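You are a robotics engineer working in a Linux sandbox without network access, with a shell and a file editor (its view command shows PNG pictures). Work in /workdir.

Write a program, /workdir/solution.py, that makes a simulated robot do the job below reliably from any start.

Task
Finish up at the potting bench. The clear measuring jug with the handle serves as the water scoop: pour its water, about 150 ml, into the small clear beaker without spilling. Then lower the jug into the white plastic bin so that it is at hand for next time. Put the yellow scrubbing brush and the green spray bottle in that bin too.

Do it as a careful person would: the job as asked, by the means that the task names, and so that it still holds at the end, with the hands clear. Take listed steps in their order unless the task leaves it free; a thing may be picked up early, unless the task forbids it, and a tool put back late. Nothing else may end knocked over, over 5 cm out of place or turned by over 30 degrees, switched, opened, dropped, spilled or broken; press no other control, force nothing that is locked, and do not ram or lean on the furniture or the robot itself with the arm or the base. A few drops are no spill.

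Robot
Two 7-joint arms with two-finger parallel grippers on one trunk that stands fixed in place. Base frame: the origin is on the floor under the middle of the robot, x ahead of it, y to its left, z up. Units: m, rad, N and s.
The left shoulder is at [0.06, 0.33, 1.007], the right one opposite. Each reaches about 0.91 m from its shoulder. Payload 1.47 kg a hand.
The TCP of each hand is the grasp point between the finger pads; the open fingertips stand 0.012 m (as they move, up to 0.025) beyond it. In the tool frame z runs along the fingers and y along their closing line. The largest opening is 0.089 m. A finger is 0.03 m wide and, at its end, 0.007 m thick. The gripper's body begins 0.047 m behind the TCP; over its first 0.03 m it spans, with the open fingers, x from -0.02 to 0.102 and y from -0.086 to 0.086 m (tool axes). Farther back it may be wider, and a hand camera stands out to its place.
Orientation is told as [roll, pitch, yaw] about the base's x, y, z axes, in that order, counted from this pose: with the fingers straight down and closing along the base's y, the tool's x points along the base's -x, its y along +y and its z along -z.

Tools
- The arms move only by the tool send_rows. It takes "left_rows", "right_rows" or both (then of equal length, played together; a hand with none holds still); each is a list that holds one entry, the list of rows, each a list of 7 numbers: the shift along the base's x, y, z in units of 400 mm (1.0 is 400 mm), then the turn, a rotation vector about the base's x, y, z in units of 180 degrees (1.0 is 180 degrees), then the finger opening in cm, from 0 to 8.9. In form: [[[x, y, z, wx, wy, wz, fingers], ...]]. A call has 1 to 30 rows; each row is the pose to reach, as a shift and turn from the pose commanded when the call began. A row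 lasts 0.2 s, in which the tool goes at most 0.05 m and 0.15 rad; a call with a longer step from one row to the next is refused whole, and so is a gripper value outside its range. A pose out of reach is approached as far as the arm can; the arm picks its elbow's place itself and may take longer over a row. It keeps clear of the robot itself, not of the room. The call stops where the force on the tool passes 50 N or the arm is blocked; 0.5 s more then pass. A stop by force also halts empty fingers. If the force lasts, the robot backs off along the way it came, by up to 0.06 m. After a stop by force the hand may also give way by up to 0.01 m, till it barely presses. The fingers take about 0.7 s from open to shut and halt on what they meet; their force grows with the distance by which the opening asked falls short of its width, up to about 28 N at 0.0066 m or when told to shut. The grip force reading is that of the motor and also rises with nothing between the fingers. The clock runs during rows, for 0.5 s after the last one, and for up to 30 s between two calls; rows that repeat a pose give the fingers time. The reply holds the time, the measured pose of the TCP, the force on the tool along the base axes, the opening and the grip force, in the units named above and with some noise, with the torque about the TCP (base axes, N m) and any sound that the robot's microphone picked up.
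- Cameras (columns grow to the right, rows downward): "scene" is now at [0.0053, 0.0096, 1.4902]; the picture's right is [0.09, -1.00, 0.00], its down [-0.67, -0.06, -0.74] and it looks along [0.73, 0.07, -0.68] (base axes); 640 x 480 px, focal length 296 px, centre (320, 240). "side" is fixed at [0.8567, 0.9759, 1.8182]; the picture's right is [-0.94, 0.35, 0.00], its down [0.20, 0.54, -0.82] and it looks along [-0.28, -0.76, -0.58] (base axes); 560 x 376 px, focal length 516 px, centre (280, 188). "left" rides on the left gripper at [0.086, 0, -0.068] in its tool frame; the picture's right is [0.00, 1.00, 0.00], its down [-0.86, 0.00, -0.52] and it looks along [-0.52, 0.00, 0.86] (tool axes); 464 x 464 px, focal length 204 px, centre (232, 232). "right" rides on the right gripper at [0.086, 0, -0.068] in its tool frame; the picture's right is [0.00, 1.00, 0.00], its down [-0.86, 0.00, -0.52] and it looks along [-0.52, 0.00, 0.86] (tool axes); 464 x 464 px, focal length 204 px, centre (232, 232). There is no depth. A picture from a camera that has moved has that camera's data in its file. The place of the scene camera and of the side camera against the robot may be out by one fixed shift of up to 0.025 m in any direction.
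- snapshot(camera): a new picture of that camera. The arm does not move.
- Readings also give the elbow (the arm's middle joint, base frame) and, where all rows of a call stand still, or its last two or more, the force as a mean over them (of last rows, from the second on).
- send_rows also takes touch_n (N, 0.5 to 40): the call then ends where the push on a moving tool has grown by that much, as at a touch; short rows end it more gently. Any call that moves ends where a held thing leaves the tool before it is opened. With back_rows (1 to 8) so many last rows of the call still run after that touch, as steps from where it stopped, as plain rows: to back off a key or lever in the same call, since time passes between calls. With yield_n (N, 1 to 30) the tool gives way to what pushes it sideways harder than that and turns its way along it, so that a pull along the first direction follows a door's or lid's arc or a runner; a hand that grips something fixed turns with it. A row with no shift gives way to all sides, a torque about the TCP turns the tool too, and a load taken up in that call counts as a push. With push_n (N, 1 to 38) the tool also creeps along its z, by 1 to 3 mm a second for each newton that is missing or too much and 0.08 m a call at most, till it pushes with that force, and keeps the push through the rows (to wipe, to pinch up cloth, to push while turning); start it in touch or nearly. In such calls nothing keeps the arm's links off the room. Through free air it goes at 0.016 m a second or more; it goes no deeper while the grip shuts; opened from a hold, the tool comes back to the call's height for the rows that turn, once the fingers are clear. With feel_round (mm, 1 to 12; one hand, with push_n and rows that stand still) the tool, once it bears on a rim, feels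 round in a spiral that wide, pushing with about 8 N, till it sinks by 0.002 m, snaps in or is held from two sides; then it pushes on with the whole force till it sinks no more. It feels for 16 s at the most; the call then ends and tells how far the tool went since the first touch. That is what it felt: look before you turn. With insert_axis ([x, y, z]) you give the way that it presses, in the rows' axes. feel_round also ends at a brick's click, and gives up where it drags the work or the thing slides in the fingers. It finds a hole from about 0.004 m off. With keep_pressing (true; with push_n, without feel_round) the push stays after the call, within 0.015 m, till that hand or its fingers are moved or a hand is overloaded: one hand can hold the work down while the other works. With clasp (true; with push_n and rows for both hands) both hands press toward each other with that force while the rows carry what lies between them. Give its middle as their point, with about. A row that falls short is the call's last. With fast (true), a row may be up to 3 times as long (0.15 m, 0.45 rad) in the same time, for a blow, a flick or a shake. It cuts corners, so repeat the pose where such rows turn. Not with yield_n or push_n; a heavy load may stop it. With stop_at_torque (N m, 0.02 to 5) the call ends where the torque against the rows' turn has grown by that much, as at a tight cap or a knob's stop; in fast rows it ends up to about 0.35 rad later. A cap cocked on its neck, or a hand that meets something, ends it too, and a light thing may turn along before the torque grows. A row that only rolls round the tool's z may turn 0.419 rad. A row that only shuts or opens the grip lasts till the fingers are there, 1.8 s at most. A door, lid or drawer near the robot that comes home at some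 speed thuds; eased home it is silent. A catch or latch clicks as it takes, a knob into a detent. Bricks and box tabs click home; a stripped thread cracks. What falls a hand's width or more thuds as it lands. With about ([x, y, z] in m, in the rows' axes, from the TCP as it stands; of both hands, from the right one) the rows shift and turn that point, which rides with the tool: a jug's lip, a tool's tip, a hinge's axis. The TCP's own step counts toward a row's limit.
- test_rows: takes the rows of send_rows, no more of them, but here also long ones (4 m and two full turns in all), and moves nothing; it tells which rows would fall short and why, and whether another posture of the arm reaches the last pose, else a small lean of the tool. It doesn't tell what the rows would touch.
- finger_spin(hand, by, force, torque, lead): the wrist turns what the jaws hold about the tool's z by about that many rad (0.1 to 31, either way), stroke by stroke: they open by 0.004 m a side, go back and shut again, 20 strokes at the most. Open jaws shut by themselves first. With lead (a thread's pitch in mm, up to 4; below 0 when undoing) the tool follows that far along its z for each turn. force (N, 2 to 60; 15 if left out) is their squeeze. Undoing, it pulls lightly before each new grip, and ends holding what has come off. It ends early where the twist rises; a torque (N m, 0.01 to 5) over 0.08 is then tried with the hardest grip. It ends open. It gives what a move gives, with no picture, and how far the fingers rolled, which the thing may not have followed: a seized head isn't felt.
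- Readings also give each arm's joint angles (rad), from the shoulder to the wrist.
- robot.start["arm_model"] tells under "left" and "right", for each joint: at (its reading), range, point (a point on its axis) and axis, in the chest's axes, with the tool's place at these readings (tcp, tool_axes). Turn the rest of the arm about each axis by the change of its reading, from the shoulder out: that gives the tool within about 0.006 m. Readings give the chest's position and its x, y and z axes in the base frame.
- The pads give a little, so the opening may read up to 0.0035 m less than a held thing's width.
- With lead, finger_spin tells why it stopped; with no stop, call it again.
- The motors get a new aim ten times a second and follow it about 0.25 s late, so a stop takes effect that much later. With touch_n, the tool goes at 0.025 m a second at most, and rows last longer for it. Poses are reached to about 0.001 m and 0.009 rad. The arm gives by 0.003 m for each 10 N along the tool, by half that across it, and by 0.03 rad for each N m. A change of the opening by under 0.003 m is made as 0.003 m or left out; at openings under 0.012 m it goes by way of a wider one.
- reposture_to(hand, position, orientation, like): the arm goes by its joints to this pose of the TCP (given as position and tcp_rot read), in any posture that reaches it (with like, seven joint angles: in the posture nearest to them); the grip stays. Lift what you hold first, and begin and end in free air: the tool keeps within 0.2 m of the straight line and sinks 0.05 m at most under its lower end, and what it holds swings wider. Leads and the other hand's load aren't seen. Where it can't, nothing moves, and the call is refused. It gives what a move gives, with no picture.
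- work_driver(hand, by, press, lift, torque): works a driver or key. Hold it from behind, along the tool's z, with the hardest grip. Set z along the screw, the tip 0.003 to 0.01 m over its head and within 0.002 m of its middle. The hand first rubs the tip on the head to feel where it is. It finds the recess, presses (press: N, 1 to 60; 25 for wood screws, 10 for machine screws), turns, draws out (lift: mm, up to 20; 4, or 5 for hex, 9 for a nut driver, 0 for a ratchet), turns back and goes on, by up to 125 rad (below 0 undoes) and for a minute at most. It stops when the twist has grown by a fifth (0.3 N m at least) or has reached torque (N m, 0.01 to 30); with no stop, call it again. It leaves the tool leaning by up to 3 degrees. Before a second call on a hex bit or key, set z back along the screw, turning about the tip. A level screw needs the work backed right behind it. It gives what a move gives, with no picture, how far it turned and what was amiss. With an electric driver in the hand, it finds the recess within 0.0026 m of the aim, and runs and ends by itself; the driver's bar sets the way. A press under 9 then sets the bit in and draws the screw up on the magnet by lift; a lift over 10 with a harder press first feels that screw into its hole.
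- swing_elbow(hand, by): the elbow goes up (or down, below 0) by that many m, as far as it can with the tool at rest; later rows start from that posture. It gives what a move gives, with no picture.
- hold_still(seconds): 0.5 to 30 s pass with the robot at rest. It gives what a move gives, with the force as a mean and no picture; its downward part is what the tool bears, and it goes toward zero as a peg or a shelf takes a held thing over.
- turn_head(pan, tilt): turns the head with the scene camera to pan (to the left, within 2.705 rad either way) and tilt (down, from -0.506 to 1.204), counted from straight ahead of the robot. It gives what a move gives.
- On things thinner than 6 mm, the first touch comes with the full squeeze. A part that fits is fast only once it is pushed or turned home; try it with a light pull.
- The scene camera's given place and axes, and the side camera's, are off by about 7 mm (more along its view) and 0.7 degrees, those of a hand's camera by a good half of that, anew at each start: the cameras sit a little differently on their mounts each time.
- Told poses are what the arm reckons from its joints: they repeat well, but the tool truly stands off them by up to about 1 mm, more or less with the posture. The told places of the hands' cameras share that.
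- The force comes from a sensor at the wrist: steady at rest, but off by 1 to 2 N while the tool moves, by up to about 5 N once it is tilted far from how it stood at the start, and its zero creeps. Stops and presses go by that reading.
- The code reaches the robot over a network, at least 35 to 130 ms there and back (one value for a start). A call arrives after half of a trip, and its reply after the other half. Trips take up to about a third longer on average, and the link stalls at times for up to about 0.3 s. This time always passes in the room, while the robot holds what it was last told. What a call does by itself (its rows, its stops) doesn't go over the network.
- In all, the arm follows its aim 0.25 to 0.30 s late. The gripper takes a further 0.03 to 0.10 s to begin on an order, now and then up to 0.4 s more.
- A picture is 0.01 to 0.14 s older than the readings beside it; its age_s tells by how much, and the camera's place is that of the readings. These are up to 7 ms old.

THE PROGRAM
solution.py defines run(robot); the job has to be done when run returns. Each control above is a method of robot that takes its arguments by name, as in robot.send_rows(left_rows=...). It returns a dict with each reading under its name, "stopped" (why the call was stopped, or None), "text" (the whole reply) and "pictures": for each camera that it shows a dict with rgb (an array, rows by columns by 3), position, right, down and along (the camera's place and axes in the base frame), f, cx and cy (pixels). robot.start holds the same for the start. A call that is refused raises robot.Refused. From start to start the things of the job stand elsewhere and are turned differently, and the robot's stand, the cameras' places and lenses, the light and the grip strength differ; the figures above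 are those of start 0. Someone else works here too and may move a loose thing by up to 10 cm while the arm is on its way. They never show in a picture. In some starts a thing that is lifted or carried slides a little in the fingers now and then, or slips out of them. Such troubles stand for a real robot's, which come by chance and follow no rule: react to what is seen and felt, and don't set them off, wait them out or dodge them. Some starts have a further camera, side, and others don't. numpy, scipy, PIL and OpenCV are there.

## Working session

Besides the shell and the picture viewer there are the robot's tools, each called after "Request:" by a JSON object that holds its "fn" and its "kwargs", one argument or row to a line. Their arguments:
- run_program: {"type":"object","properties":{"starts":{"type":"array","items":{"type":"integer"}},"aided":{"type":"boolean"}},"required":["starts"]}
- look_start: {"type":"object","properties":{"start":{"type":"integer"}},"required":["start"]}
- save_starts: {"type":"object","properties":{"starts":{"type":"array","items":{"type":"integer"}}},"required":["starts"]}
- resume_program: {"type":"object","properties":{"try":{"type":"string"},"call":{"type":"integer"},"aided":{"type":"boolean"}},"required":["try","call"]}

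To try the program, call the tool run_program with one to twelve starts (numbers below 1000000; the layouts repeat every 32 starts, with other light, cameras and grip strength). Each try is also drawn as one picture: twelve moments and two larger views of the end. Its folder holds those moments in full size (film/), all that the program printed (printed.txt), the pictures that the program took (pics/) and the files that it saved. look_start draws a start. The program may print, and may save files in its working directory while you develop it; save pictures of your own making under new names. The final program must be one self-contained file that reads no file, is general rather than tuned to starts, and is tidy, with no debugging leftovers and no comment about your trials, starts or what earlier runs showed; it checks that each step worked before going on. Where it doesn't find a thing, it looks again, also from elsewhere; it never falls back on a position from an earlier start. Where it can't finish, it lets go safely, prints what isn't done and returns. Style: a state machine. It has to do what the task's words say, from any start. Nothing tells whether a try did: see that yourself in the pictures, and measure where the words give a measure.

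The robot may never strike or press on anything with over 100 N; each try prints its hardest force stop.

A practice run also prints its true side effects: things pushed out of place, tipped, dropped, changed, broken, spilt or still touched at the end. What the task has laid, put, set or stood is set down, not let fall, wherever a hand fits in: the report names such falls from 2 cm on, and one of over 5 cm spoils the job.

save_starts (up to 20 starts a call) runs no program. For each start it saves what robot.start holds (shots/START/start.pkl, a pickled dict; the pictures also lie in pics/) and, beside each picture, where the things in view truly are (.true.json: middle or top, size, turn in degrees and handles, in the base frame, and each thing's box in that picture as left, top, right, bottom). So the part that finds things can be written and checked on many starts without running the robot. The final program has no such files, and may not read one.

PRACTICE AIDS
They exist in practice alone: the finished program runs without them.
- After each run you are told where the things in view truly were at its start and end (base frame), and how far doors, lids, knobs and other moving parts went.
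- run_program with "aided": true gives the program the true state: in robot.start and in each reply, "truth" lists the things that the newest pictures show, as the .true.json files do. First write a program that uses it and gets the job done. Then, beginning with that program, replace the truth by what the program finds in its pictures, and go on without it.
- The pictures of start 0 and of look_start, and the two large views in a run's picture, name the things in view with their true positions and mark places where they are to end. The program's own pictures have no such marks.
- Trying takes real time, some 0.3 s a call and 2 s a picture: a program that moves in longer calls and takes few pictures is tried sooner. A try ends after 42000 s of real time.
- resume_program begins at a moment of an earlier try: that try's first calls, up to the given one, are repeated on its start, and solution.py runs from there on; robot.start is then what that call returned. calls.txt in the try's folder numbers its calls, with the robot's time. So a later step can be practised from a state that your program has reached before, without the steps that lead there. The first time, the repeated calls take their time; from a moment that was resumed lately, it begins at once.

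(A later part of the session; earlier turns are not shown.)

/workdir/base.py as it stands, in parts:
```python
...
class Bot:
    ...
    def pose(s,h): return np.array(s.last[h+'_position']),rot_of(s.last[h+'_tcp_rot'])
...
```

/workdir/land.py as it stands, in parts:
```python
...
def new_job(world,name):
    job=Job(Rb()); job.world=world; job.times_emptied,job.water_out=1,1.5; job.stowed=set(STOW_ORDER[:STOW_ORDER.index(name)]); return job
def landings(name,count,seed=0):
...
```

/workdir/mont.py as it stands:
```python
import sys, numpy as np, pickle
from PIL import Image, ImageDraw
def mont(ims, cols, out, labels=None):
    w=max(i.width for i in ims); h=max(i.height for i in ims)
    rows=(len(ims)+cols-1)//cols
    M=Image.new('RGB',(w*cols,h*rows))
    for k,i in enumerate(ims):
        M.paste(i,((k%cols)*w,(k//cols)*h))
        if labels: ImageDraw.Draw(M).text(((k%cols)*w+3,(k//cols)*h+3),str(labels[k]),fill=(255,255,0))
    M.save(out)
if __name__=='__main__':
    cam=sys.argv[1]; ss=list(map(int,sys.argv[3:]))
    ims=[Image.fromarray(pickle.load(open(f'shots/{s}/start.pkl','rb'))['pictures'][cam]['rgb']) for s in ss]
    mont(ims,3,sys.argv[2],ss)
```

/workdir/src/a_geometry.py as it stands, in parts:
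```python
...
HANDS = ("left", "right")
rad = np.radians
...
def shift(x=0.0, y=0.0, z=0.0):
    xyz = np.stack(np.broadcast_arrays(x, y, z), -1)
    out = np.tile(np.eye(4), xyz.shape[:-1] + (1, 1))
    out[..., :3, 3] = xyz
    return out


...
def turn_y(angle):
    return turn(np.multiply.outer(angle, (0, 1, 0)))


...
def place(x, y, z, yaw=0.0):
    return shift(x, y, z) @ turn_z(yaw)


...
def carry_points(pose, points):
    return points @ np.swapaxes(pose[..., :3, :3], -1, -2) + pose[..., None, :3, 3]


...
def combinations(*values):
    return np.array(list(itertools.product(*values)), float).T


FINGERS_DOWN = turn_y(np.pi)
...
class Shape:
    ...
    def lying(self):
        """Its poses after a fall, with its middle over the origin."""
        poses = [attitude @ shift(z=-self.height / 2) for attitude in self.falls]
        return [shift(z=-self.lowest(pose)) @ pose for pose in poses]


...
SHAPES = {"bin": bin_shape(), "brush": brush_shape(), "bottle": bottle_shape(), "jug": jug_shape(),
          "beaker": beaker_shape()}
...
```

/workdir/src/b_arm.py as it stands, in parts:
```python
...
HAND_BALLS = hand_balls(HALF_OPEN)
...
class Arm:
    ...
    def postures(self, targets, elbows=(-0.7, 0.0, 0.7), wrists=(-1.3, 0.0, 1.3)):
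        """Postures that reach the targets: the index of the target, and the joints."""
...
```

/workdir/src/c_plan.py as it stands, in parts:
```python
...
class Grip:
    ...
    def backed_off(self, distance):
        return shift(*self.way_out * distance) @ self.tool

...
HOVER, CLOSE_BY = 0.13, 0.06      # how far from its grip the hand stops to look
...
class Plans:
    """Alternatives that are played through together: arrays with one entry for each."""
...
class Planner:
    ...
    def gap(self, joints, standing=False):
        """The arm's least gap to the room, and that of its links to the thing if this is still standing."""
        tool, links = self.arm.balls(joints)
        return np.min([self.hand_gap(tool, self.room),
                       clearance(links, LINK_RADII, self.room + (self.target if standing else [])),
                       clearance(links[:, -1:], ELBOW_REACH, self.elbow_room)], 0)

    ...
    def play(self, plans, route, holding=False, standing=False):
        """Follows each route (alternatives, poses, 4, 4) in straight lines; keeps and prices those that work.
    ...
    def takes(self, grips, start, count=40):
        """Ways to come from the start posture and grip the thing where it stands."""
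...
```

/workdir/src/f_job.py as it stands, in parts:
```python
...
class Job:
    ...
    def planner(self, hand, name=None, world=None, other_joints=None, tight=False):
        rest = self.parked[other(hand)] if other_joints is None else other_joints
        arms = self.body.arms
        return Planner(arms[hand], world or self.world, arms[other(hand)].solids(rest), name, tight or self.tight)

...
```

```bash
cd /workdir && export OMP_NUM_THREADS=1 && sed -n 60,119p src/b_arm.py && cat > land2.py <<'EOF'
from land import *
worlds,_=landings('bottle',120); job=new_job(worlds[0],'bottle'); job.tight=True
bad=[int(l.split()[0]) for l in open('v/l1.txt') if l[0].isdigit()]
for i in bad:
    w=job.world=worlds[i]; o=[]
    for hand in HANDS:
        s=job.planner(hand,'bottle'); grips=job.grips['raise']; pose=w.things['bottle']; tools=np.array([g.tool for g in grips])
        index,joints=s.arm.postures(pose@tools); n=[len(index)]
        if len(index):
            plans=Plans(choice=index,grip=tools[index],joints=joints,gripping=joints.copy(),cost=np.zeros(len(index)))
            plans=plans[s.gap(joints,standing=True)>s.margin]; n.append(len(plans))
            hv=pose@np.array([g.backed_off(CLOSE_BY) for g in grips]); n.append(len(s.play(plans,hv[plans.choice,None],standing=True)))
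            hv=pose@np.array([g.backed_off(HOVER) for g in grips]); n.append(len(s.play(plans,hv[plans.choice,None],standing=True)))
            t=s.takes(grips,job.lookout[hand],8); n.append(len(t))
        o.append(n)
    c=carry_points(pose,np.array([[0,0,0.157]]))[0]
    print(i,c[:2].round(2),o)
EOF
timeout 300 python3 land2.py
```

```text
    def correction(self, joints, target, damping=1e-5):
        """The least change of the joints that takes the tool to the target, as the robot's control picks it."""
        tool, points, axes = self.forward(joints)
        move, spin = difference(tool, target)
        error = np.c_[move, 0.3 * spin]
        rates = np.concatenate([np.cross(axes, tool[:, None, :3, 3] - points), 0.3 * axes], 2)
        normal = np.swapaxes(rates, 1, 2) @ rates + damping * np.eye(6)
        return (rates @ np.linalg.solve(normal, error[..., None]))[..., 0], length(error)

    def postures(self, targets, elbows=(-0.7, 0.0, 0.7), wrists=(-1.3, 0.0, 1.3)):
        """Postures that reach the targets: the index of the target, and the joints."""
        index, elbow, wrist = combinations(range(len(targets)), elbows, wrists)
        index = index.astype(int)
        targets = targets[index]
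        reach = targets[:, :3, 3] - 0.25 * targets[:, :3, 2] - self.shoulder
        joints = np.tile([0.0, -0.1, 0.0, 1.6, 0.0, 1.1, 0.0], (len(index), 1))
        joints[:, 0] = self.axes[0, 2] * (np.arctan2(reach[:, 1], reach[:, 0]) + elbow)
        joints[:, 2] = -self.axes[0, 2] * elbow
        joints[:, 4] = wrist
        for _ in range(30):
            change, error = self.correction(joints, targets, 1e-3)
            joints += change * np.minimum(1, 0.5 / (np.abs(change).max(1, keepdims=True) + 1e-9))
            joints[:, 6] = wrap(joints[:, 6])
            joints[:, :6] = np.clip(joints[:, :6], self.low[:6] + 0.1, self.high[:6] - 0.1)
        good = (error < 0.001) & (self.joint_room(joints) > 0.09)
        _, first = np.unique(np.c_[index, np.round(joints / 0.5)][good], axis=0, return_index=True)
        return index[good][first], joints[good][first]

    def joint_room(self, joints):
        return np.minimum(joints - self.low, self.high - joints).min(-1)

    def balls(self, joints):
        """The tool's pose, and the middles of the balls of the links."""
        tool, points, axes = self.forward(joints)
        forearm = points[:, 4, None] + self.forearm_sign * FOREARM[:, None] * axes[:, 4, None]
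        links = np.concatenate([carry_points(tool, WRIST_BALLS[:, :3]), forearm, points[:, 3, None]], 1)
        return tool, links

    def solids(self, joints):
        """This arm as an obstacle to the other one."""
        (tool,), (links,) = self.balls(joints[None])
        hand, upper_arm = (tool @ shift(z=-0.02))[:3, 3], (links[-1] + self.shoulder) / 2
        balls = [*zip(links, LINK_RADII), (hand, 0.08), (upper_arm, 0.09)]
        return [post_solid(middle, radius, radius) for middle, radius in balls] + [self.column()]

    def column(self):
        return post_solid(self.shoulder - (0, 0, 0.1), 0.075, 0.18)

    def trunk(self):
        return [post_solid((0, 0, 1.1), 0.05, 0.5), box_solid((-0.2, -0.5, 0.0), (0.2, 0.5, 0.75))]

    def pose_at(self, x, y, z, heading, lean):
        """A pose of the tool with the camera on top. Positive y and heading lie to the arm's own side."""
        return place(x, self.outward * y, z, self.outward * heading) @ turn_y(-lean) @ turn_x(np.pi)

    def posture_at(self, *where):
        return self.postures(self.pose_at(*where)[None], (0.0,), (0.0,))[1][0]


0 [0.84 0.15] [[0], [0]]
2 [0.81 0.1 ] [[0], [0]]
3 [0.75 0.26] [[5, 5, 5, 0, 0], [0]]
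4 [0.89 0.19] [[0], [0]]
5 [0.78 0.32] [[6, 6, 0, 0, 0], [0]]
7 [0.85 0.26] [[0], [0]]
11 [0.85 0.26] [[0], [0]]
12 [0.84 0.26] [[0], [0]]
13 [0.71 0.16] [[18, 18, 6, 0, 0], [0]]
15 [0.89 0.17] [[0], [0]]
16 [0.75 0.32] [[6, 6, 6, 0, 0], [0]]
21 [0.84 0.37] [[0], [0]]
25 [ 0.64 -0.  ] [[14, 0, 0, 0, 0], [18, 0, 0, 0, 0]]
27 [0.75 0.33] [[6, 6, 6, 0, 0], [0]]
28 [0.83 0.31] [[0], [0]]
29 [0.85 0.27] [[0], [0]]
39 [0.8 0.3] [[0], [0]]
40 [0.77 0.22] [[7, 7, 4, 0, 0], [0]]
42 [0.79 0.13] [[0], [0]]
52 [0.89 0.44] [[0], [0]]
57 [0.85 0.39] [[0], [0]]
59 [0.77 0.39] [[11, 7, 7, 0, 0], [0]]
61 [0.77 0.32] [[6, 6, 0, 0, 0], [0]]
62 [0.76 0.3 ] [[5, 5, 0, 0, 0], [0]]
69 [0.76 0.24] [[5, 5, 5, 0, 0], [0]]
71 [0.85 0.24] [[0], [0]]
73 [0.76 0.1 ] [[0], [0]]
74 [0.83 0.4 ] [[0], [0]]
77 [0.79 0.16] [[0], [0]]
82 [0.79 0.24] [[0], [0]]
85 [0.87 0.33] [[0], [0]]
87 [0.79 0.4 ] [[2, 2, 0, 0, 0], [0]]
90 [0.87 0.28] [[0], [0]]
91 [0.73 0.33] [[12, 12, 6, 0, 0], [0]]
94 [0.79 0.23] [[0], [0]]
95 [0.75 0.37] [[5, 5, 5, 0, 0], [0]]
100 [0.57 0.04] [[34, 0, 0, 0, 0], [18, 0, 0, 0, 0]]
105 [0.68 0.09] [[18, 18, 18, 0, 0], [0]]
106 [0.86 0.09] [[0], [0]]
107 [0.8  0.05] [[0], [0]]
109 [0.77 0.17] [[0], [0]]
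114 [0.76 0.25] [[6, 6, 6, 0, 0], [0]]
116 [0.81 0.14] [[0], [0]]
```

```bash
cd /workdir && export OMP_NUM_THREADS=1 && cat > land3.py <<'EOF'
from land import *
P=SHAPES['bottle'].lying()[1]
for lean in (76,90,103,120,135):
    o=[]
    for roll in (0,10,15,20):
        for gap in (0.0065,0.003):
            for back in np.arange(0.005,0.04,0.0005):
                T=P@place(0,0,0.157,rad(90+roll))@turn_y(rad(lean))@FINGERS_DOWN@shift(z=-back)
                if (carry_points(T,HAND_BALLS[:,:3])[:,2]-HAND_BALLS[:,3]).min()>gap: break
            real=carry_points(T,combinations((-.015,.015),(-.030,.030),(0.0224,)).T)[:,2].min(); shut=carry_points(T,combinations((-.015,.015),(-.023,.023),(0.0243,)).T)[:,2].min()
            o.append(f'{1000*back:.1f}({1000*real:.0f},{1000*shut:.0f})')
        o.append('|')
    print(lean,*o)
print(carry_points(P,np.array([[0,0,0.157]])))
EOF
python3 land3.py
```

```text
76 14.5(5,4) 11.0(2,0) | 21.0(7,6) 17.0(3,2) | 24.0(7,7) 20.0(3,3) | 27.0(7,8) 23.0(3,4) |
90 12.5(7,5) 9.0(3,1) | 18.0(7,6) 14.5(4,3) | 21.0(7,7) 17.5(4,4) | 24.0(8,8) 20.5(5,5) |
103 13.0(6,5) 9.5(3,1) | 18.5(7,6) 15.0(3,3) | 21.5(7,7) 18.0(4,4) | 24.5(8,8) 21.0(4,5) |
120 15.5(5,4) 12.0(2,0) | 22.0(6,6) 18.0(2,2) | 25.0(6,6) 21.0(3,3) | 28.5(7,8) 24.5(4,4) |
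135 18.5(5,4) 14.0(2,0) | 26.0(6,6) 21.0(2,2) | 29.5(6,6) 25.0(3,3) | 33.5(7,8) 28.5(3,4) |
[[ 0.    -0.044  0.018]]
```

```bash
cd /workdir; ls; wc -l solution.py src/*.py; cmp solution.py old/solution_v12_plain.py && echo same; ls -d */ | head -50; cat endw.py; cat lev.py
```

```text
__pycache__
a1.py
a2.py
after.py
an.py
an1.py
an2.py
base.py
bs.py
bs1.py
build.sh
c1.py
c2.py
c3.py
c4.py
c5.py
cl.py
col.py
contact.py
cov.py
dv.py
e1.py
e2.py
e3.py
e4.py
e5.py
e6.py
ed1.py
ed2.py
ed3.py
ed4.py
ed5.py
ed6.py
endw.py
ev_caught.py
ev_hold.py
ev_search.py
exp.json
exp2.json
fake.py
g1.py
g2.py
gc.py
h1.py
h2.py
h3.py
hv.py
k1.py
k2.py
k3.py
k4.py
k5.py
land.py
land2.py
land3.py
ld.py
lev.py
mk_bottle.py
mk_caught.py
mk_hold.py
mk_land.py
mont.py
offline.py
old
op1.py
op2.py
op3.py
op4.py
p74.py
p74b.py
p74c.py
p74d.py
p_pour.py
patch1.py
pics
pl.py
plain.py
probe2.py
probe_head.py
probe_steps.py
q1.py
q2.py
q3.py
q4.py
q5.py
qj.py
rect.py
resume.txt
runs
rv.py
seq.py
shots
solution.py
src
start0
story.py
story2.py
su1.py
su2.py
sub.py
summ.py
t1.py
t2.py
t3.py
tj.py
trace.py
tun.py
v
v3.py
w1.py
w10.py
w11.py
w12.py
w2.py
w3.py
w4.py
w5.py
w6.py
w7.py
w8.py
w9.py
watch.py
wet.py
wt.py
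wt2.py
wt3.py
  2088 solution.py
   316 src/a_geometry.py
   119 src/b_arm.py
   416 src/c_plan.py
   524 src/d_eyes.py
    36 src/d_eyes_aided.py
   104 src/e_body.py
   609 src/f_job.py
    18 src/z_drop.py
    29 src/z_pour.py
    16 src/z_probe.py
    37 src/z_record.py
    26 src/z_resume.py
    82 src/z_slide.py
    26 src/z_unhook.py
  4446 total
same
__pycache__/
old/
pics/
runs/
shots/
src/
start0/
v/
import sys, glob, json, re, numpy as np
from PIL import Image
from mont import mont
runs=sorted(glob.glob(f'runs/{sys.argv[1]}_start*'))
B=json.loads(sys.argv[2])
ims=[];labs=[]
for r,b in zip(runs,B):
    for cam in ('scene','left'):
        f=sorted(glob.glob(r+f'/pics/*_{cam}.json'))[-1]; j=json.load(open(f))
        im=Image.open(f[:-4]+'png').convert('RGB')
        d=np.array([b[0],b[1],0.935])-j['position']; z=d@j['along']
        u=j['cx']+j['f']*(d@j['right'])/z; v=j['cy']+j['f']*(d@j['down'])/z
        h=j['f']*0.13/z
        ims.append(im.crop((int(u-h),int(v-h),int(u+h),int(v+h))).resize((260,260),Image.LANCZOS)); labs.append(r[-9:]+' '+cam)
mont(ims,6,'v/a.png',labs)
"""lev.py RUN BEAKERS: marks for 100, 150 and 200 ml, the rim and the foot, on the last head picture."""
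from rv import *
runs=sorted(glob.glob(f'runs/{sys.argv[1]}_start*')); B=json.loads(sys.argv[2]); ims=[];labs=[]
R=0.0325
for r,b in zip(runs,B):
    f=sorted(glob.glob(r+'/pics/*_scene.json'))[-1]; j=json.load(open(f))
    rgb=np.array(Image.open(f[:-4]+'png').convert('RGB'))
    pic={k:np.array(j[k]) for k in ('position','right','down','along')}; pic.update(f=j['f'],cx=j['cx'],cy=j['cy'],rgb=rgb)
    v=View(pic,Camera()); P=Finder('beaker',[v],None); base=place(b[0],b[1],BENCH)
    tries=[search(lambda o:P.score(shift(*(o+s).T)@base,MIDDLING),(0.012,0.012,0.012),12,300)+s for s in np.array([(0,0,0),(.015,0,0),(-.015,0,0),(0,0,.015),(0,0,-.015)])]
    poses=shift(*np.array(tries).T)@base; pose=poses[np.argmax(P.score(poses))]
    print(r[-4:],np.round(1000*(pose-base)[:3,3]),round(P.quality(pose),2))
    S=6; im=cv2.resize(rgb,None,fx=S,fy=S,interpolation=cv2.INTER_CUBIC)
    toward=(v.position-pose[:3,3])[:2]; a0=np.arctan2(toward[1],toward[0])
    for z,col in [(0.002+ml*1e-6/(np.pi*R*R),c) for ml,c in ((100,(255,0,0)),(150,(0,255,0)),(200,(0,120,255)))]+[(0,(255,255,0)),(0.094,(255,255,0))]:
        a=a0+np.linspace(-0.5,0.5,5)
        px=(v.project(pose[:3,3]+np.c_[R*np.cos(a),R*np.sin(a),np.full(5,z)])+0.5)*S-0.5
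        for p in px: cv2.circle(im,tuple(int(x) for x in np.round(p)),2,col,-1)
    ims.append(crop(v,im,pose[:3,3]+(0,0,0.05),S,330)); labs.append(r[-9:])
mont(ims,4,'v/b.png',labs)
```

```bash
cd /workdir; export OMP_NUM_THREADS=1; ls runs | tail -15; ls runs/041_start3411 runs/041_start3411/pics | head -30; B="[[0.47,-0.031],[0.446,-0.092],[0.407,-0.083],[0.382,0.053],[0.42,0.073],[0.62,0.176],[0.405,-0.068],[0.407,-0.09],[0.407,-0.198],[0.48,0.164],[0.343,0.016],[0.652,0.149]]"; timeout 300 python lev.py 041 "$B"
```

```text
038_start9
039_start1
040_start1
041_start3393
041_start3402
041_start3404
041_start3405
041_start3406
041_start3407
041_start3408
041_start3409
041_start3410
041_start3411
041_start3412
041_start3413
runs/041_start3411:
calls.txt
film
film.png
pics
printed.txt
solution.py

runs/041_start3411/pics:
000_left.json
000_left.png
000_right.json
000_right.png
000_scene.json
000_scene.png
000_side.json
000_side.png
007_left.json
007_left.png
008_right.json
008_right.png
009_scene.json
009_scene.png
016_left.json
016_left.png
018_left.json
018_left.png
024_left.json
024_left.png
028_left.json
3393 [-17.   8.  11.] 0.45
3402 [10. -7. 17.] 0.41
3404 [-11.  -4.  28.] 0.64
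3405 [-17.  -8.  32.] 0.46
3406 [  8. -10.  15.] 0.58
3407 [-0.  4. 28.] 0.53
3408 [-9.  4. 27.] 0.49
3409 [-20.  -7.  32.] 0.5
3410 [-7. 12. 29.] 0.56
3411 [-15. -15.  26.] 0.42
3412 [-9. -8. 32.] 0.45
3413 [-10. -13.  14.] 0.52
```

```bash
cd /workdir; cat src/a_geometry.py src/b_arm.py
```

```text
"""Potting bench: pour the jug's water into the beaker, then put jug, brush and spray bottle in the bin.

The things are found by fitting their known shapes to the camera pictures. Every move is first played
through on a model of the arm, to keep it within reach and clear of the room. A state machine (Job)
runs the steps, checks each one, and goes back to looking whenever a check fails.
"""
import itertools
from contextlib import suppress
from dataclasses import dataclass, field, replace

import cv2
import numpy as np
from scipy import ndimage
from scipy.spatial.transform import Rotation

BENCH = 0.90          # height of the bench top
BENCH_DEPTH = 0.60
BIN_FLOOR = 0.004     # thickness of the bin's floor
HANDS = ("left", "right")
rad = np.radians


# ---------------------------------------------------------------- poses (4 x 4, in batches)

def shift(x=0.0, y=0.0, z=0.0):
    xyz = np.stack(np.broadcast_arrays(x, y, z), -1)
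    out = np.tile(np.eye(4), xyz.shape[:-1] + (1, 1))
    out[..., :3, 3] = xyz
    return out


def turn(vector):
    vector = np.asarray(vector, float)
    out = np.tile(np.eye(4), vector.shape[:-1] + (1, 1))
    out[..., :3, :3] = Rotation.from_rotvec(vector.reshape(-1, 3)).as_matrix().reshape(vector.shape + (3,))
    return out


def turn_x(angle):
    return turn(np.multiply.outer(angle, (1, 0, 0)))


def turn_y(angle):
    return turn(np.multiply.outer(angle, (0, 1, 0)))


def turn_z(angle):
    return turn(np.multiply.outer(angle, (0, 0, 1)))


def place(x, y, z, yaw=0.0):
    return shift(x, y, z) @ turn_z(yaw)


def invert(pose):
    return np.linalg.inv(pose)


def carry_points(pose, points):
    return points @ np.swapaxes(pose[..., :3, :3], -1, -2) + pose[..., None, :3, 3]


def difference(start, end):
    """The shift and the rotation vector, in base axes, that lead from one pose to another."""
    spin = end[..., :3, :3] @ np.swapaxes(start[..., :3, :3], -1, -2)
    vector = Rotation.from_matrix(spin.reshape(-1, 3, 3)).as_rotvec().reshape(spin.shape[:-1])
    return end[..., :3, 3] - start[..., :3, 3], vector


def advance(start, move, spin):
    out = turn(spin) @ start
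    out[..., :3, 3] = start[..., :3, 3] + move
    return out


def has_moved(before, now, distance, angle):
    move, spin = difference(before, now)
    return length(move) > distance or length(spin) > angle


def yaw_of(pose):
    return np.arctan2(pose[..., 1, 0], pose[..., 0, 0])


def tilt_of(pose):
    return np.arccos(np.clip(pose[..., 2, 2], -1, 1))


def has_fallen(pose):
    return tilt_of(pose) > rad(40)


def wrap(angle):
    return (angle + np.pi) % (2 * np.pi) - np.pi


def length(vector):
    return np.linalg.norm(vector, axis=-1)


def combinations(*values):
    return np.array(list(itertools.product(*values)), float).T


FINGERS_DOWN = turn_y(np.pi)


# ---------------------------------------------------------------- the things' shapes

def ring(z, a, b=None, count=16, x=0.0):
    angle = np.linspace(0, 2 * np.pi, count, endpoint=False)
    return np.c_[x + a * np.cos(angle), (b or a) * np.sin(angle), np.full(count, z)]


def prism(outline, half_width):
    """An outline in the xz plane, drawn out along y."""
    return np.array([(x, side * half_width, z) for x, z in outline for side in (-1, 1)])


def rod(start, end, radius):
    ball = np.vstack([ring(radius * np.sin(a), radius * np.cos(a), count=8) for a in rad([-65, -25, 0, 25, 65])])
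    return np.vstack([ball + start, ball + end])


def line(corners, step):
    """Evenly spaced points along a chain of corners."""
    corners = np.asarray(corners, float)
    run = np.r_[0, np.cumsum(length(np.diff(corners, axis=0)))]
    at = np.linspace(0, run[-1], int(run[-1] / step) + 2)
    return np.stack([np.interp(at, run, column) for column in corners.T], -1)


def thin_out(points, count):
    chosen = [int(np.argmax(length(points - points.mean(0))))]
    distance = length(points - points[chosen[0]])
    while len(chosen) < count:
        chosen.append(int(np.argmax(distance)))
        distance = np.minimum(distance, length(points - points[chosen[-1]]))
    return points[chosen]


def hull_points(parts, count):
    """Points spread over a body that is made of convex parts."""
    between = [(part[:, None] * share + part[None] * (1 - share)).reshape(-1, 3)
               for part in parts for share in (0.25, 0.5)]
    return thin_out(np.vstack(between), count)


@dataclass
class Shape:
    """A kind of thing. Its frame stands in the middle of its foot, z up."""
    label: str
    height: float
    solids: list                                  # for clearance: (middle, half sizes, corner radius)
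    points: np.ndarray = None                     # for clearance when it is carried
    parts: list = field(default_factory=list)     # what it looks like: (colour, corners of a convex part)
    falls: list = field(default_factory=list)     # the attitudes in which it may lie after a fall

    @property
    def middle(self):
        return np.array([[0, 0, self.height / 2]])

    def lowest(self, poses):
        return (poses[..., 2, :3] @ self.points.T).min(-1) + poses[..., 2, 3]

    def lying(self):
        """Its poses after a fall, with its middle over the origin."""
        poses = [attitude @ shift(z=-self.height / 2) for attitude in self.falls]
        return [shift(z=-self.lowest(pose)) @ pose for pose in poses]


JUG_HEIGHT, JUG_RIM, JUG_FOOT = 0.145, 0.0593, 0.0495
JUG_LIP = np.array([-0.0715, 0.0, 0.143])
BEAKER_HEIGHT, BEAKER_RIM = 0.095, 0.0345
BIN_HALF, BIN_HEIGHT = np.array([0.15, 0.18]), 0.10


def jug_rim():
    """The rim, from the lip round to the lip. The handle is at +x."""
    angle = rad(np.linspace(138, 0, 24))
    spout = [JUG_LIP, (-0.0703, 0.005, 0.143), (-0.0660, 0.0125, 0.1435), (-0.056, 0.0255, 0.1445)]
    half = np.vstack([spout, np.c_[JUG_RIM * np.cos(angle), JUG_RIM * np.sin(angle), np.full(24, JUG_HEIGHT)]])
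    return np.vstack([half, half[-2::-1] * (1, -1, 1)])


JUG_HANDLE = np.array([(0.059, 0, 0.131), (0.082, 0, 0.131), (0.092, 0, 0.126), (0.096, 0, 0.115), (0.093, 0, 0.026)])


def jug_shape():
    wall = [ring(z, JUG_FOOT + (JUG_RIM - JUG_FOOT) * z / JUG_HEIGHT) for z in (0, 0.035, 0.07, 0.105)]
    points = np.vstack(wall + [line(jug_rim(), 0.02), line(JUG_HANDLE + (0.005, 0, 0), 0.02)])
    solids = [((0, 0, 0.0725), (0.06, 0.06, 0.0725), 0.06), ((0.015, 0, 0.08), (0.087, 0.012, 0.065), 0.005)]
    falls = [turn_x(side * rad(86)) @ turn_z(-side * rad(26)) for side in (-1, 1)]
    return Shape("jug", JUG_HEIGHT, solids, points, [], falls)


def brush_shape():
    half = [(-0.0815, 0.012), (-0.074, 0.023), (0.038, 0.0315), (0.058, 0.024), (0.0815, 0.004)]
    block = np.array([(x, side * y, z) for x, y in half for side in (-1, 1) for z in (0.022, 0.036)])
    bar = [(-0.066, 0, 0.040), (-0.062, 0, 0.060), (-0.048, 0, 0.072), (0.030, 0, 0.072), (0.046, 0, 0.060),
           (0.054, 0, 0.040)]
    parts = [block] + [rod(a, b, 0.012) for a, b in zip(bar, bar[1:])]
    points = hull_points([np.vstack([block, block * (0.97, 0.95, 0)])] + parts[1:], 70)
    solids = [((0, 0, 0.018), (0.082, 0.032, 0.018), 0.015), ((-0.008, 0, 0.06), (0.072, 0.012, 0.024), 0.01)]
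    return Shape("brush", 0.084, solids, points, [("yellow", part) for part in parts], turn_x(rad([-110, 110])))


def bottle_shape():
    """The nozzle and the trigger are at -x."""
    body = np.vstack([ring(0, 0.038, 0.023), ring(0.008, 0.041, 0.026), ring(0.06, 0.041, 0.026)])
    shoulder = np.vstack([ring(0.07, 0.041, 0.026), ring(0.085, 0.037, 0.024), ring(0.13, 0.0135)])
    neck = np.vstack([ring(0.13, 0.0135), ring(0.152, 0.0135)])
    collar = np.vstack([ring(0.152, 0.0165), ring(0.172, 0.0165), ring(0.186, 0.013)])
    trigger = prism([(-0.034, 0.194), (-0.042, 0.194), (-0.047, 0.168), (-0.045, 0.149), (-0.04, 0.149)], 0.0045)
    nozzle = prism([(-0.057, 0.204), (-0.057, 0.221), (-0.044, 0.221), (-0.044, 0.204)], 0.0085)
    head = prism([(-0.043, 0.224), (0.022, 0.222), (0.033, 0.214), (0.036, 0.187), (-0.015, 0.19),
                  (-0.043, 0.198)], 0.012)
    tail = prism([(0.033, 0.214), (0.041, 0.179), (0.036, 0.177), (0.02, 0.187)], 0.012)
    parts = [("printed", body), ("green", shoulder), ("green", neck), ("orange", collar), ("orange", trigger),
             ("orange", nozzle), ("white", head), ("white", tail)]
    solids = [((0, 0, 0.05), (0.042, 0.027, 0.05), 0.022), ((0, 0, 0.125), (0.028, 0.02, 0.025), 0.018),
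              ((-0.0075, 0, 0.187), (0.05, 0.016, 0.038), 0.005)]
    points = hull_points([part for _, part in parts], 70)
    return Shape("spray bottle", 0.225, solids, points, parts, turn_x(rad([-95, 95])))


def bin_shape():
    (a, b), h = BIN_HALF, BIN_HEIGHT / 2
    walls = [((side * (a - 0.003), 0, h), (0.003, b, h), 0.0) for side in (-1, 1)]
    walls += [((0, side * (b - 0.003), h), (a, 0.003, h), 0.0) for side in (-1, 1)]
    edges = [line([(a, b, z), (-a, b, z), (-a, -b, z), (a, -b, z), (a, b, z)], 0.04) for z in (0, BIN_HEIGHT)]
    return Shape("bin", BIN_HEIGHT, walls, np.vstack(edges), [("white", np.vstack(edges))])


def beaker_shape():
    points = np.vstack([ring(0, BEAKER_RIM), ring(BEAKER_HEIGHT, BEAKER_RIM)])
    solids = [((0, 0, BEAKER_HEIGHT / 2), (0.037, 0.037, BEAKER_HEIGHT / 2), 0.037)]
    return Shape("beaker", BEAKER_HEIGHT, solids, points)


SHAPES = {"bin": bin_shape(), "brush": brush_shape(), "bottle": bottle_shape(), "jug": jug_shape(),
          "beaker": beaker_shape()}


def solids_at(name, pose):
    return [(pose @ shift(*middle), np.array(half), radius) for middle, half, radius in SHAPES[name].solids]


def box_solid(low, high):
    low, high = np.array(low, float), np.array(high, float)
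    return shift(*(low + high) / 2), (high - low) / 2, 0.0


def post_solid(middle, radius, half_height):
    return shift(*middle), np.array([radius, radius, half_height]), radius


def clearance(points, radii, solids, horizon=0.06):
    """The least gap between each set of balls (sets, balls, 3) and the solids, up to the horizon."""
    least = np.full(len(points), horizon, np.float32)
    points = points.astype(np.float32)
    middle = (points.max(1) + points.min(1)) / 2
    spread = length(points.max(1) - middle) + np.max(radii)

    def distance(at, pose, half, radius):
        local = np.abs((at - pose[:3, 3].astype(np.float32)) @ pose[:3, :3].astype(np.float32))
        x, y = local[..., 0] - np.float32(half[0] - radius), local[..., 1] - np.float32(half[1] - radius)
        side = np.hypot(np.maximum(x, 0), np.maximum(y, 0)) + np.minimum(np.maximum(x, y), 0) - np.float32(radius)
        top = local[..., 2] - np.float32(half[2])
        return np.hypot(np.maximum(side, 0), np.maximum(top, 0)) + np.minimum(np.maximum(side, top), 0)

    for solid in solids:
        near = distance(middle, *solid) - spread < least
        if near.any():
            least[near] = np.minimum(least[near], (distance(points[near], *solid) - radii).min(1))
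    return least


@dataclass
class World:
    """What is known of the room: the bench's edges, the things' poses, and patches of low clutter."""
    front: float
    right_end: float
    things: dict
    clutter: list

    @property
    def wall(self):
        return self.front + BENCH_DEPTH

    def bench(self):
        return box_solid((self.front, self.right_end, 0.0), (self.wall, 3.0, BENCH))

    def obstacles(self, without=None):
        solids = [box_solid((self.wall, -3.0, 0.0), (self.wall + 1, 3.0, 3.0))] + self.clutter
        for name, pose in self.things.items():
            if name != without:
                solids += solids_at(name, pose)
        return solids

    def moved(self, name, pose):
        return replace(self, things={**self.things, name: pose})

    def without(self, name):
        return replace(self, things={other: pose for other, pose in self.things.items() if other != name})

    def within_walls(self, name, poses, leeway=0.0):
        """Whether the thing, at these poses, reaches below the bin's rim, and only inside the bin."""
        local = carry_points(invert(self.things["bin"]) @ poses, SHAPES[name].points)
        low, inside = local[..., 2] < BIN_HEIGHT, (np.abs(local[..., :2]) < BIN_HALF + leeway).all(-1)
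        return low.any(-1) & (inside | ~low).all(-1)

    def in_bin(self, name):
        return name in self.things and bool(self.within_walls(name, self.things[name], 0.012))


# ---------------------------------------------------------------- the arm

def finger_tip(opening):
    """How far the fingers reach beyond the TCP."""
    return 0.026 - 1.7 * opening ** 2


def hand_balls(opening):
    """Balls (x, y, z, radius in the tool frame) that cover the fingers and the gripper's body."""
    y = opening / 2
    balls = [(x, side * (y + 0.005), z, 0.006) for side in (-1, 1) for x in (-0.01, 0.01)
             for z in finger_tip(opening) - np.array([0.004, 0.021, 0.038])]
    for side in (-1, 1):
        balls += [(0, side * (y + 0.014), -0.04, 0.016), (0, side * (y + 0.026), -0.064, 0.017),
                  (0, side * 0.035, -0.09, 0.033)]
    return np.array(balls)


HALF_OPEN, WIDE_OPEN = 0.056, 0.089
HAND_BALLS = hand_balls(HALF_OPEN)
WRIST_BALLS = np.array([(0.086, 0, -0.07, 0.025), (0.06, 0, -0.105, 0.018), (-0.043, 0, -0.11, 0.022),
                        (0, 0, -0.125, 0.052), (0, 0, -0.165, 0.05), (0, 0, -0.205, 0.05), (0, 0, -0.25, 0.06)])
FOREARM = np.array([0.0, 0.075, 0.15, 0.225, 0.3])     # balls on the forearm, counted from the wrist
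LINK_RADII = np.r_[WRIST_BALLS[:, 3], 0.065, 0.062, 0.058, 0.055, 0.06, 0.085]
ELBOW_REACH = 0.14                                     # of its housing, which stands out to the side


class Arm:
    """The kinematics of one arm. Joint angles come in batches (count, 7)."""

    def __init__(self, start, hand):
        model, chest = start["arm_model"][hand], np.array(start["chest position"])
        self.hand = hand
        self.outward = 1.0 if hand == "left" else -1.0
        self.zero = np.array(model["at"])
        self.points = np.array(model["point"]) + chest
        self.axes = np.array(model["axis"]) / length(np.array(model["axis"]))[:, None]
        self.tool = shift(*(np.array(model["tcp"]) + chest))
        self.tool[:3, :3] = Rotation.from_matrix(np.array(model["tool_axes"]).T).as_matrix()
        self.cross = [np.cross(np.eye(3), axis) for axis in self.axes]
        self.shoulder = self.points[0]
        self.forearm_sign = np.sign((self.points[3] - self.points[4]) @ self.axes[4])
        # The limits keep the elbow from locking straight and the hand from folding onto the arm.
        self.low, self.high = np.array(model["range"]).T
        self.low[[3, 5]] = 0.55, -1.3
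        self.high[[3, 5]] = 2.95, 2.75

    def forward(self, joints):
        """The tool's pose, and each joint's point and axis."""
        spin, move = np.tile(np.eye(3), (len(joints), 1, 1)), np.zeros((len(joints), 3))
        points, axes = np.empty((2, len(joints), 7, 3))
        angles = (joints - self.zero)[:, :, None, None]
        for i, cross in enumerate(self.cross):
            points[:, i], axes[:, i] = spin @ self.points[i] + move, spin @ self.axes[i]
            spin = spin @ (np.eye(3) + np.sin(angles[:, i]) * cross + (1 - np.cos(angles[:, i])) * (cross @ cross))
            move = points[:, i] - spin @ self.points[i]
        tool = shift(*move.T)
        tool[:, :3, :3] = spin
        return tool @ self.tool, points, axes

    def correction(self, joints, target, damping=1e-5):
        """The least change of the joints that takes the tool to the target, as the robot's control picks it."""
        tool, points, axes = self.forward(joints)
        move, spin = difference(tool, target)
        error = np.c_[move, 0.3 * spin]
        rates = np.concatenate([np.cross(axes, tool[:, None, :3, 3] - points), 0.3 * axes], 2)
        normal = np.swapaxes(rates, 1, 2) @ rates + damping * np.eye(6)
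        return (rates @ np.linalg.solve(normal, error[..., None]))[..., 0], length(error)

    def postures(self, targets, elbows=(-0.7, 0.0, 0.7), wrists=(-1.3, 0.0, 1.3)):
        """Postures that reach the targets: the index of the target, and the joints."""
        index, elbow, wrist = combinations(range(len(targets)), elbows, wrists)
        index = index.astype(int)
        targets = targets[index]
        reach = targets[:, :3, 3] - 0.25 * targets[:, :3, 2] - self.shoulder
        joints = np.tile([0.0, -0.1, 0.0, 1.6, 0.0, 1.1, 0.0], (len(index), 1))
        joints[:, 0] = self.axes[0, 2] * (np.arctan2(reach[:, 1], reach[:, 0]) + elbow)
        joints[:, 2] = -self.axes[0, 2] * elbow
        joints[:, 4] = wrist
        for _ in range(30):
            change, error = self.correction(joints, targets, 1e-3)
            joints += change * np.minimum(1, 0.5 / (np.abs(change).max(1, keepdims=True) + 1e-9))
            joints[:, 6] = wrap(joints[:, 6])
            joints[:, :6] = np.clip(joints[:, :6], self.low[:6] + 0.1, self.high[:6] - 0.1)
        good = (error < 0.001) & (self.joint_room(joints) > 0.09)
        _, first = np.unique(np.c_[index, np.round(joints / 0.5)][good], axis=0, return_index=True)
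        return index[good][first], joints[good][first]

    def joint_room(self, joints):
        return np.minimum(joints - self.low, self.high - joints).min(-1)

    def balls(self, joints):
        """The tool's pose, and the middles of the balls of the links."""
        tool, points, axes = self.forward(joints)
        forearm = points[:, 4, None] + self.forearm_sign * FOREARM[:, None] * axes[:, 4, None]
        links = np.concatenate([carry_points(tool, WRIST_BALLS[:, :3]), forearm, points[:, 3, None]], 1)
        return tool, links

    def solids(self, joints):
        """This arm as an obstacle to the other one."""
        (tool,), (links,) = self.balls(joints[None])
        hand, upper_arm = (tool @ shift(z=-0.02))[:3, 3], (links[-1] + self.shoulder) / 2
        balls = [*zip(links, LINK_RADII), (hand, 0.08), (upper_arm, 0.09)]
        return [post_solid(middle, radius, radius) for middle, radius in balls] + [self.column()]

    def column(self):
        return post_solid(self.shoulder - (0, 0, 0.1), 0.075, 0.18)

    def trunk(self):
        return [post_solid((0, 0, 1.1), 0.05, 0.5), box_solid((-0.2, -0.5, 0.0), (0.2, 0.5, 0.75))]

    def pose_at(self, x, y, z, heading, lean):
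        """A pose of the tool with the camera on top. Positive y and heading lie to the arm's own side."""
        return place(x, self.outward * y, z, self.outward * heading) @ turn_y(-lean) @ turn_x(np.pi)

    def posture_at(self, *where):
        return self.postures(self.pose_at(*where)[None], (0.0,), (0.0,))[1][0]
```

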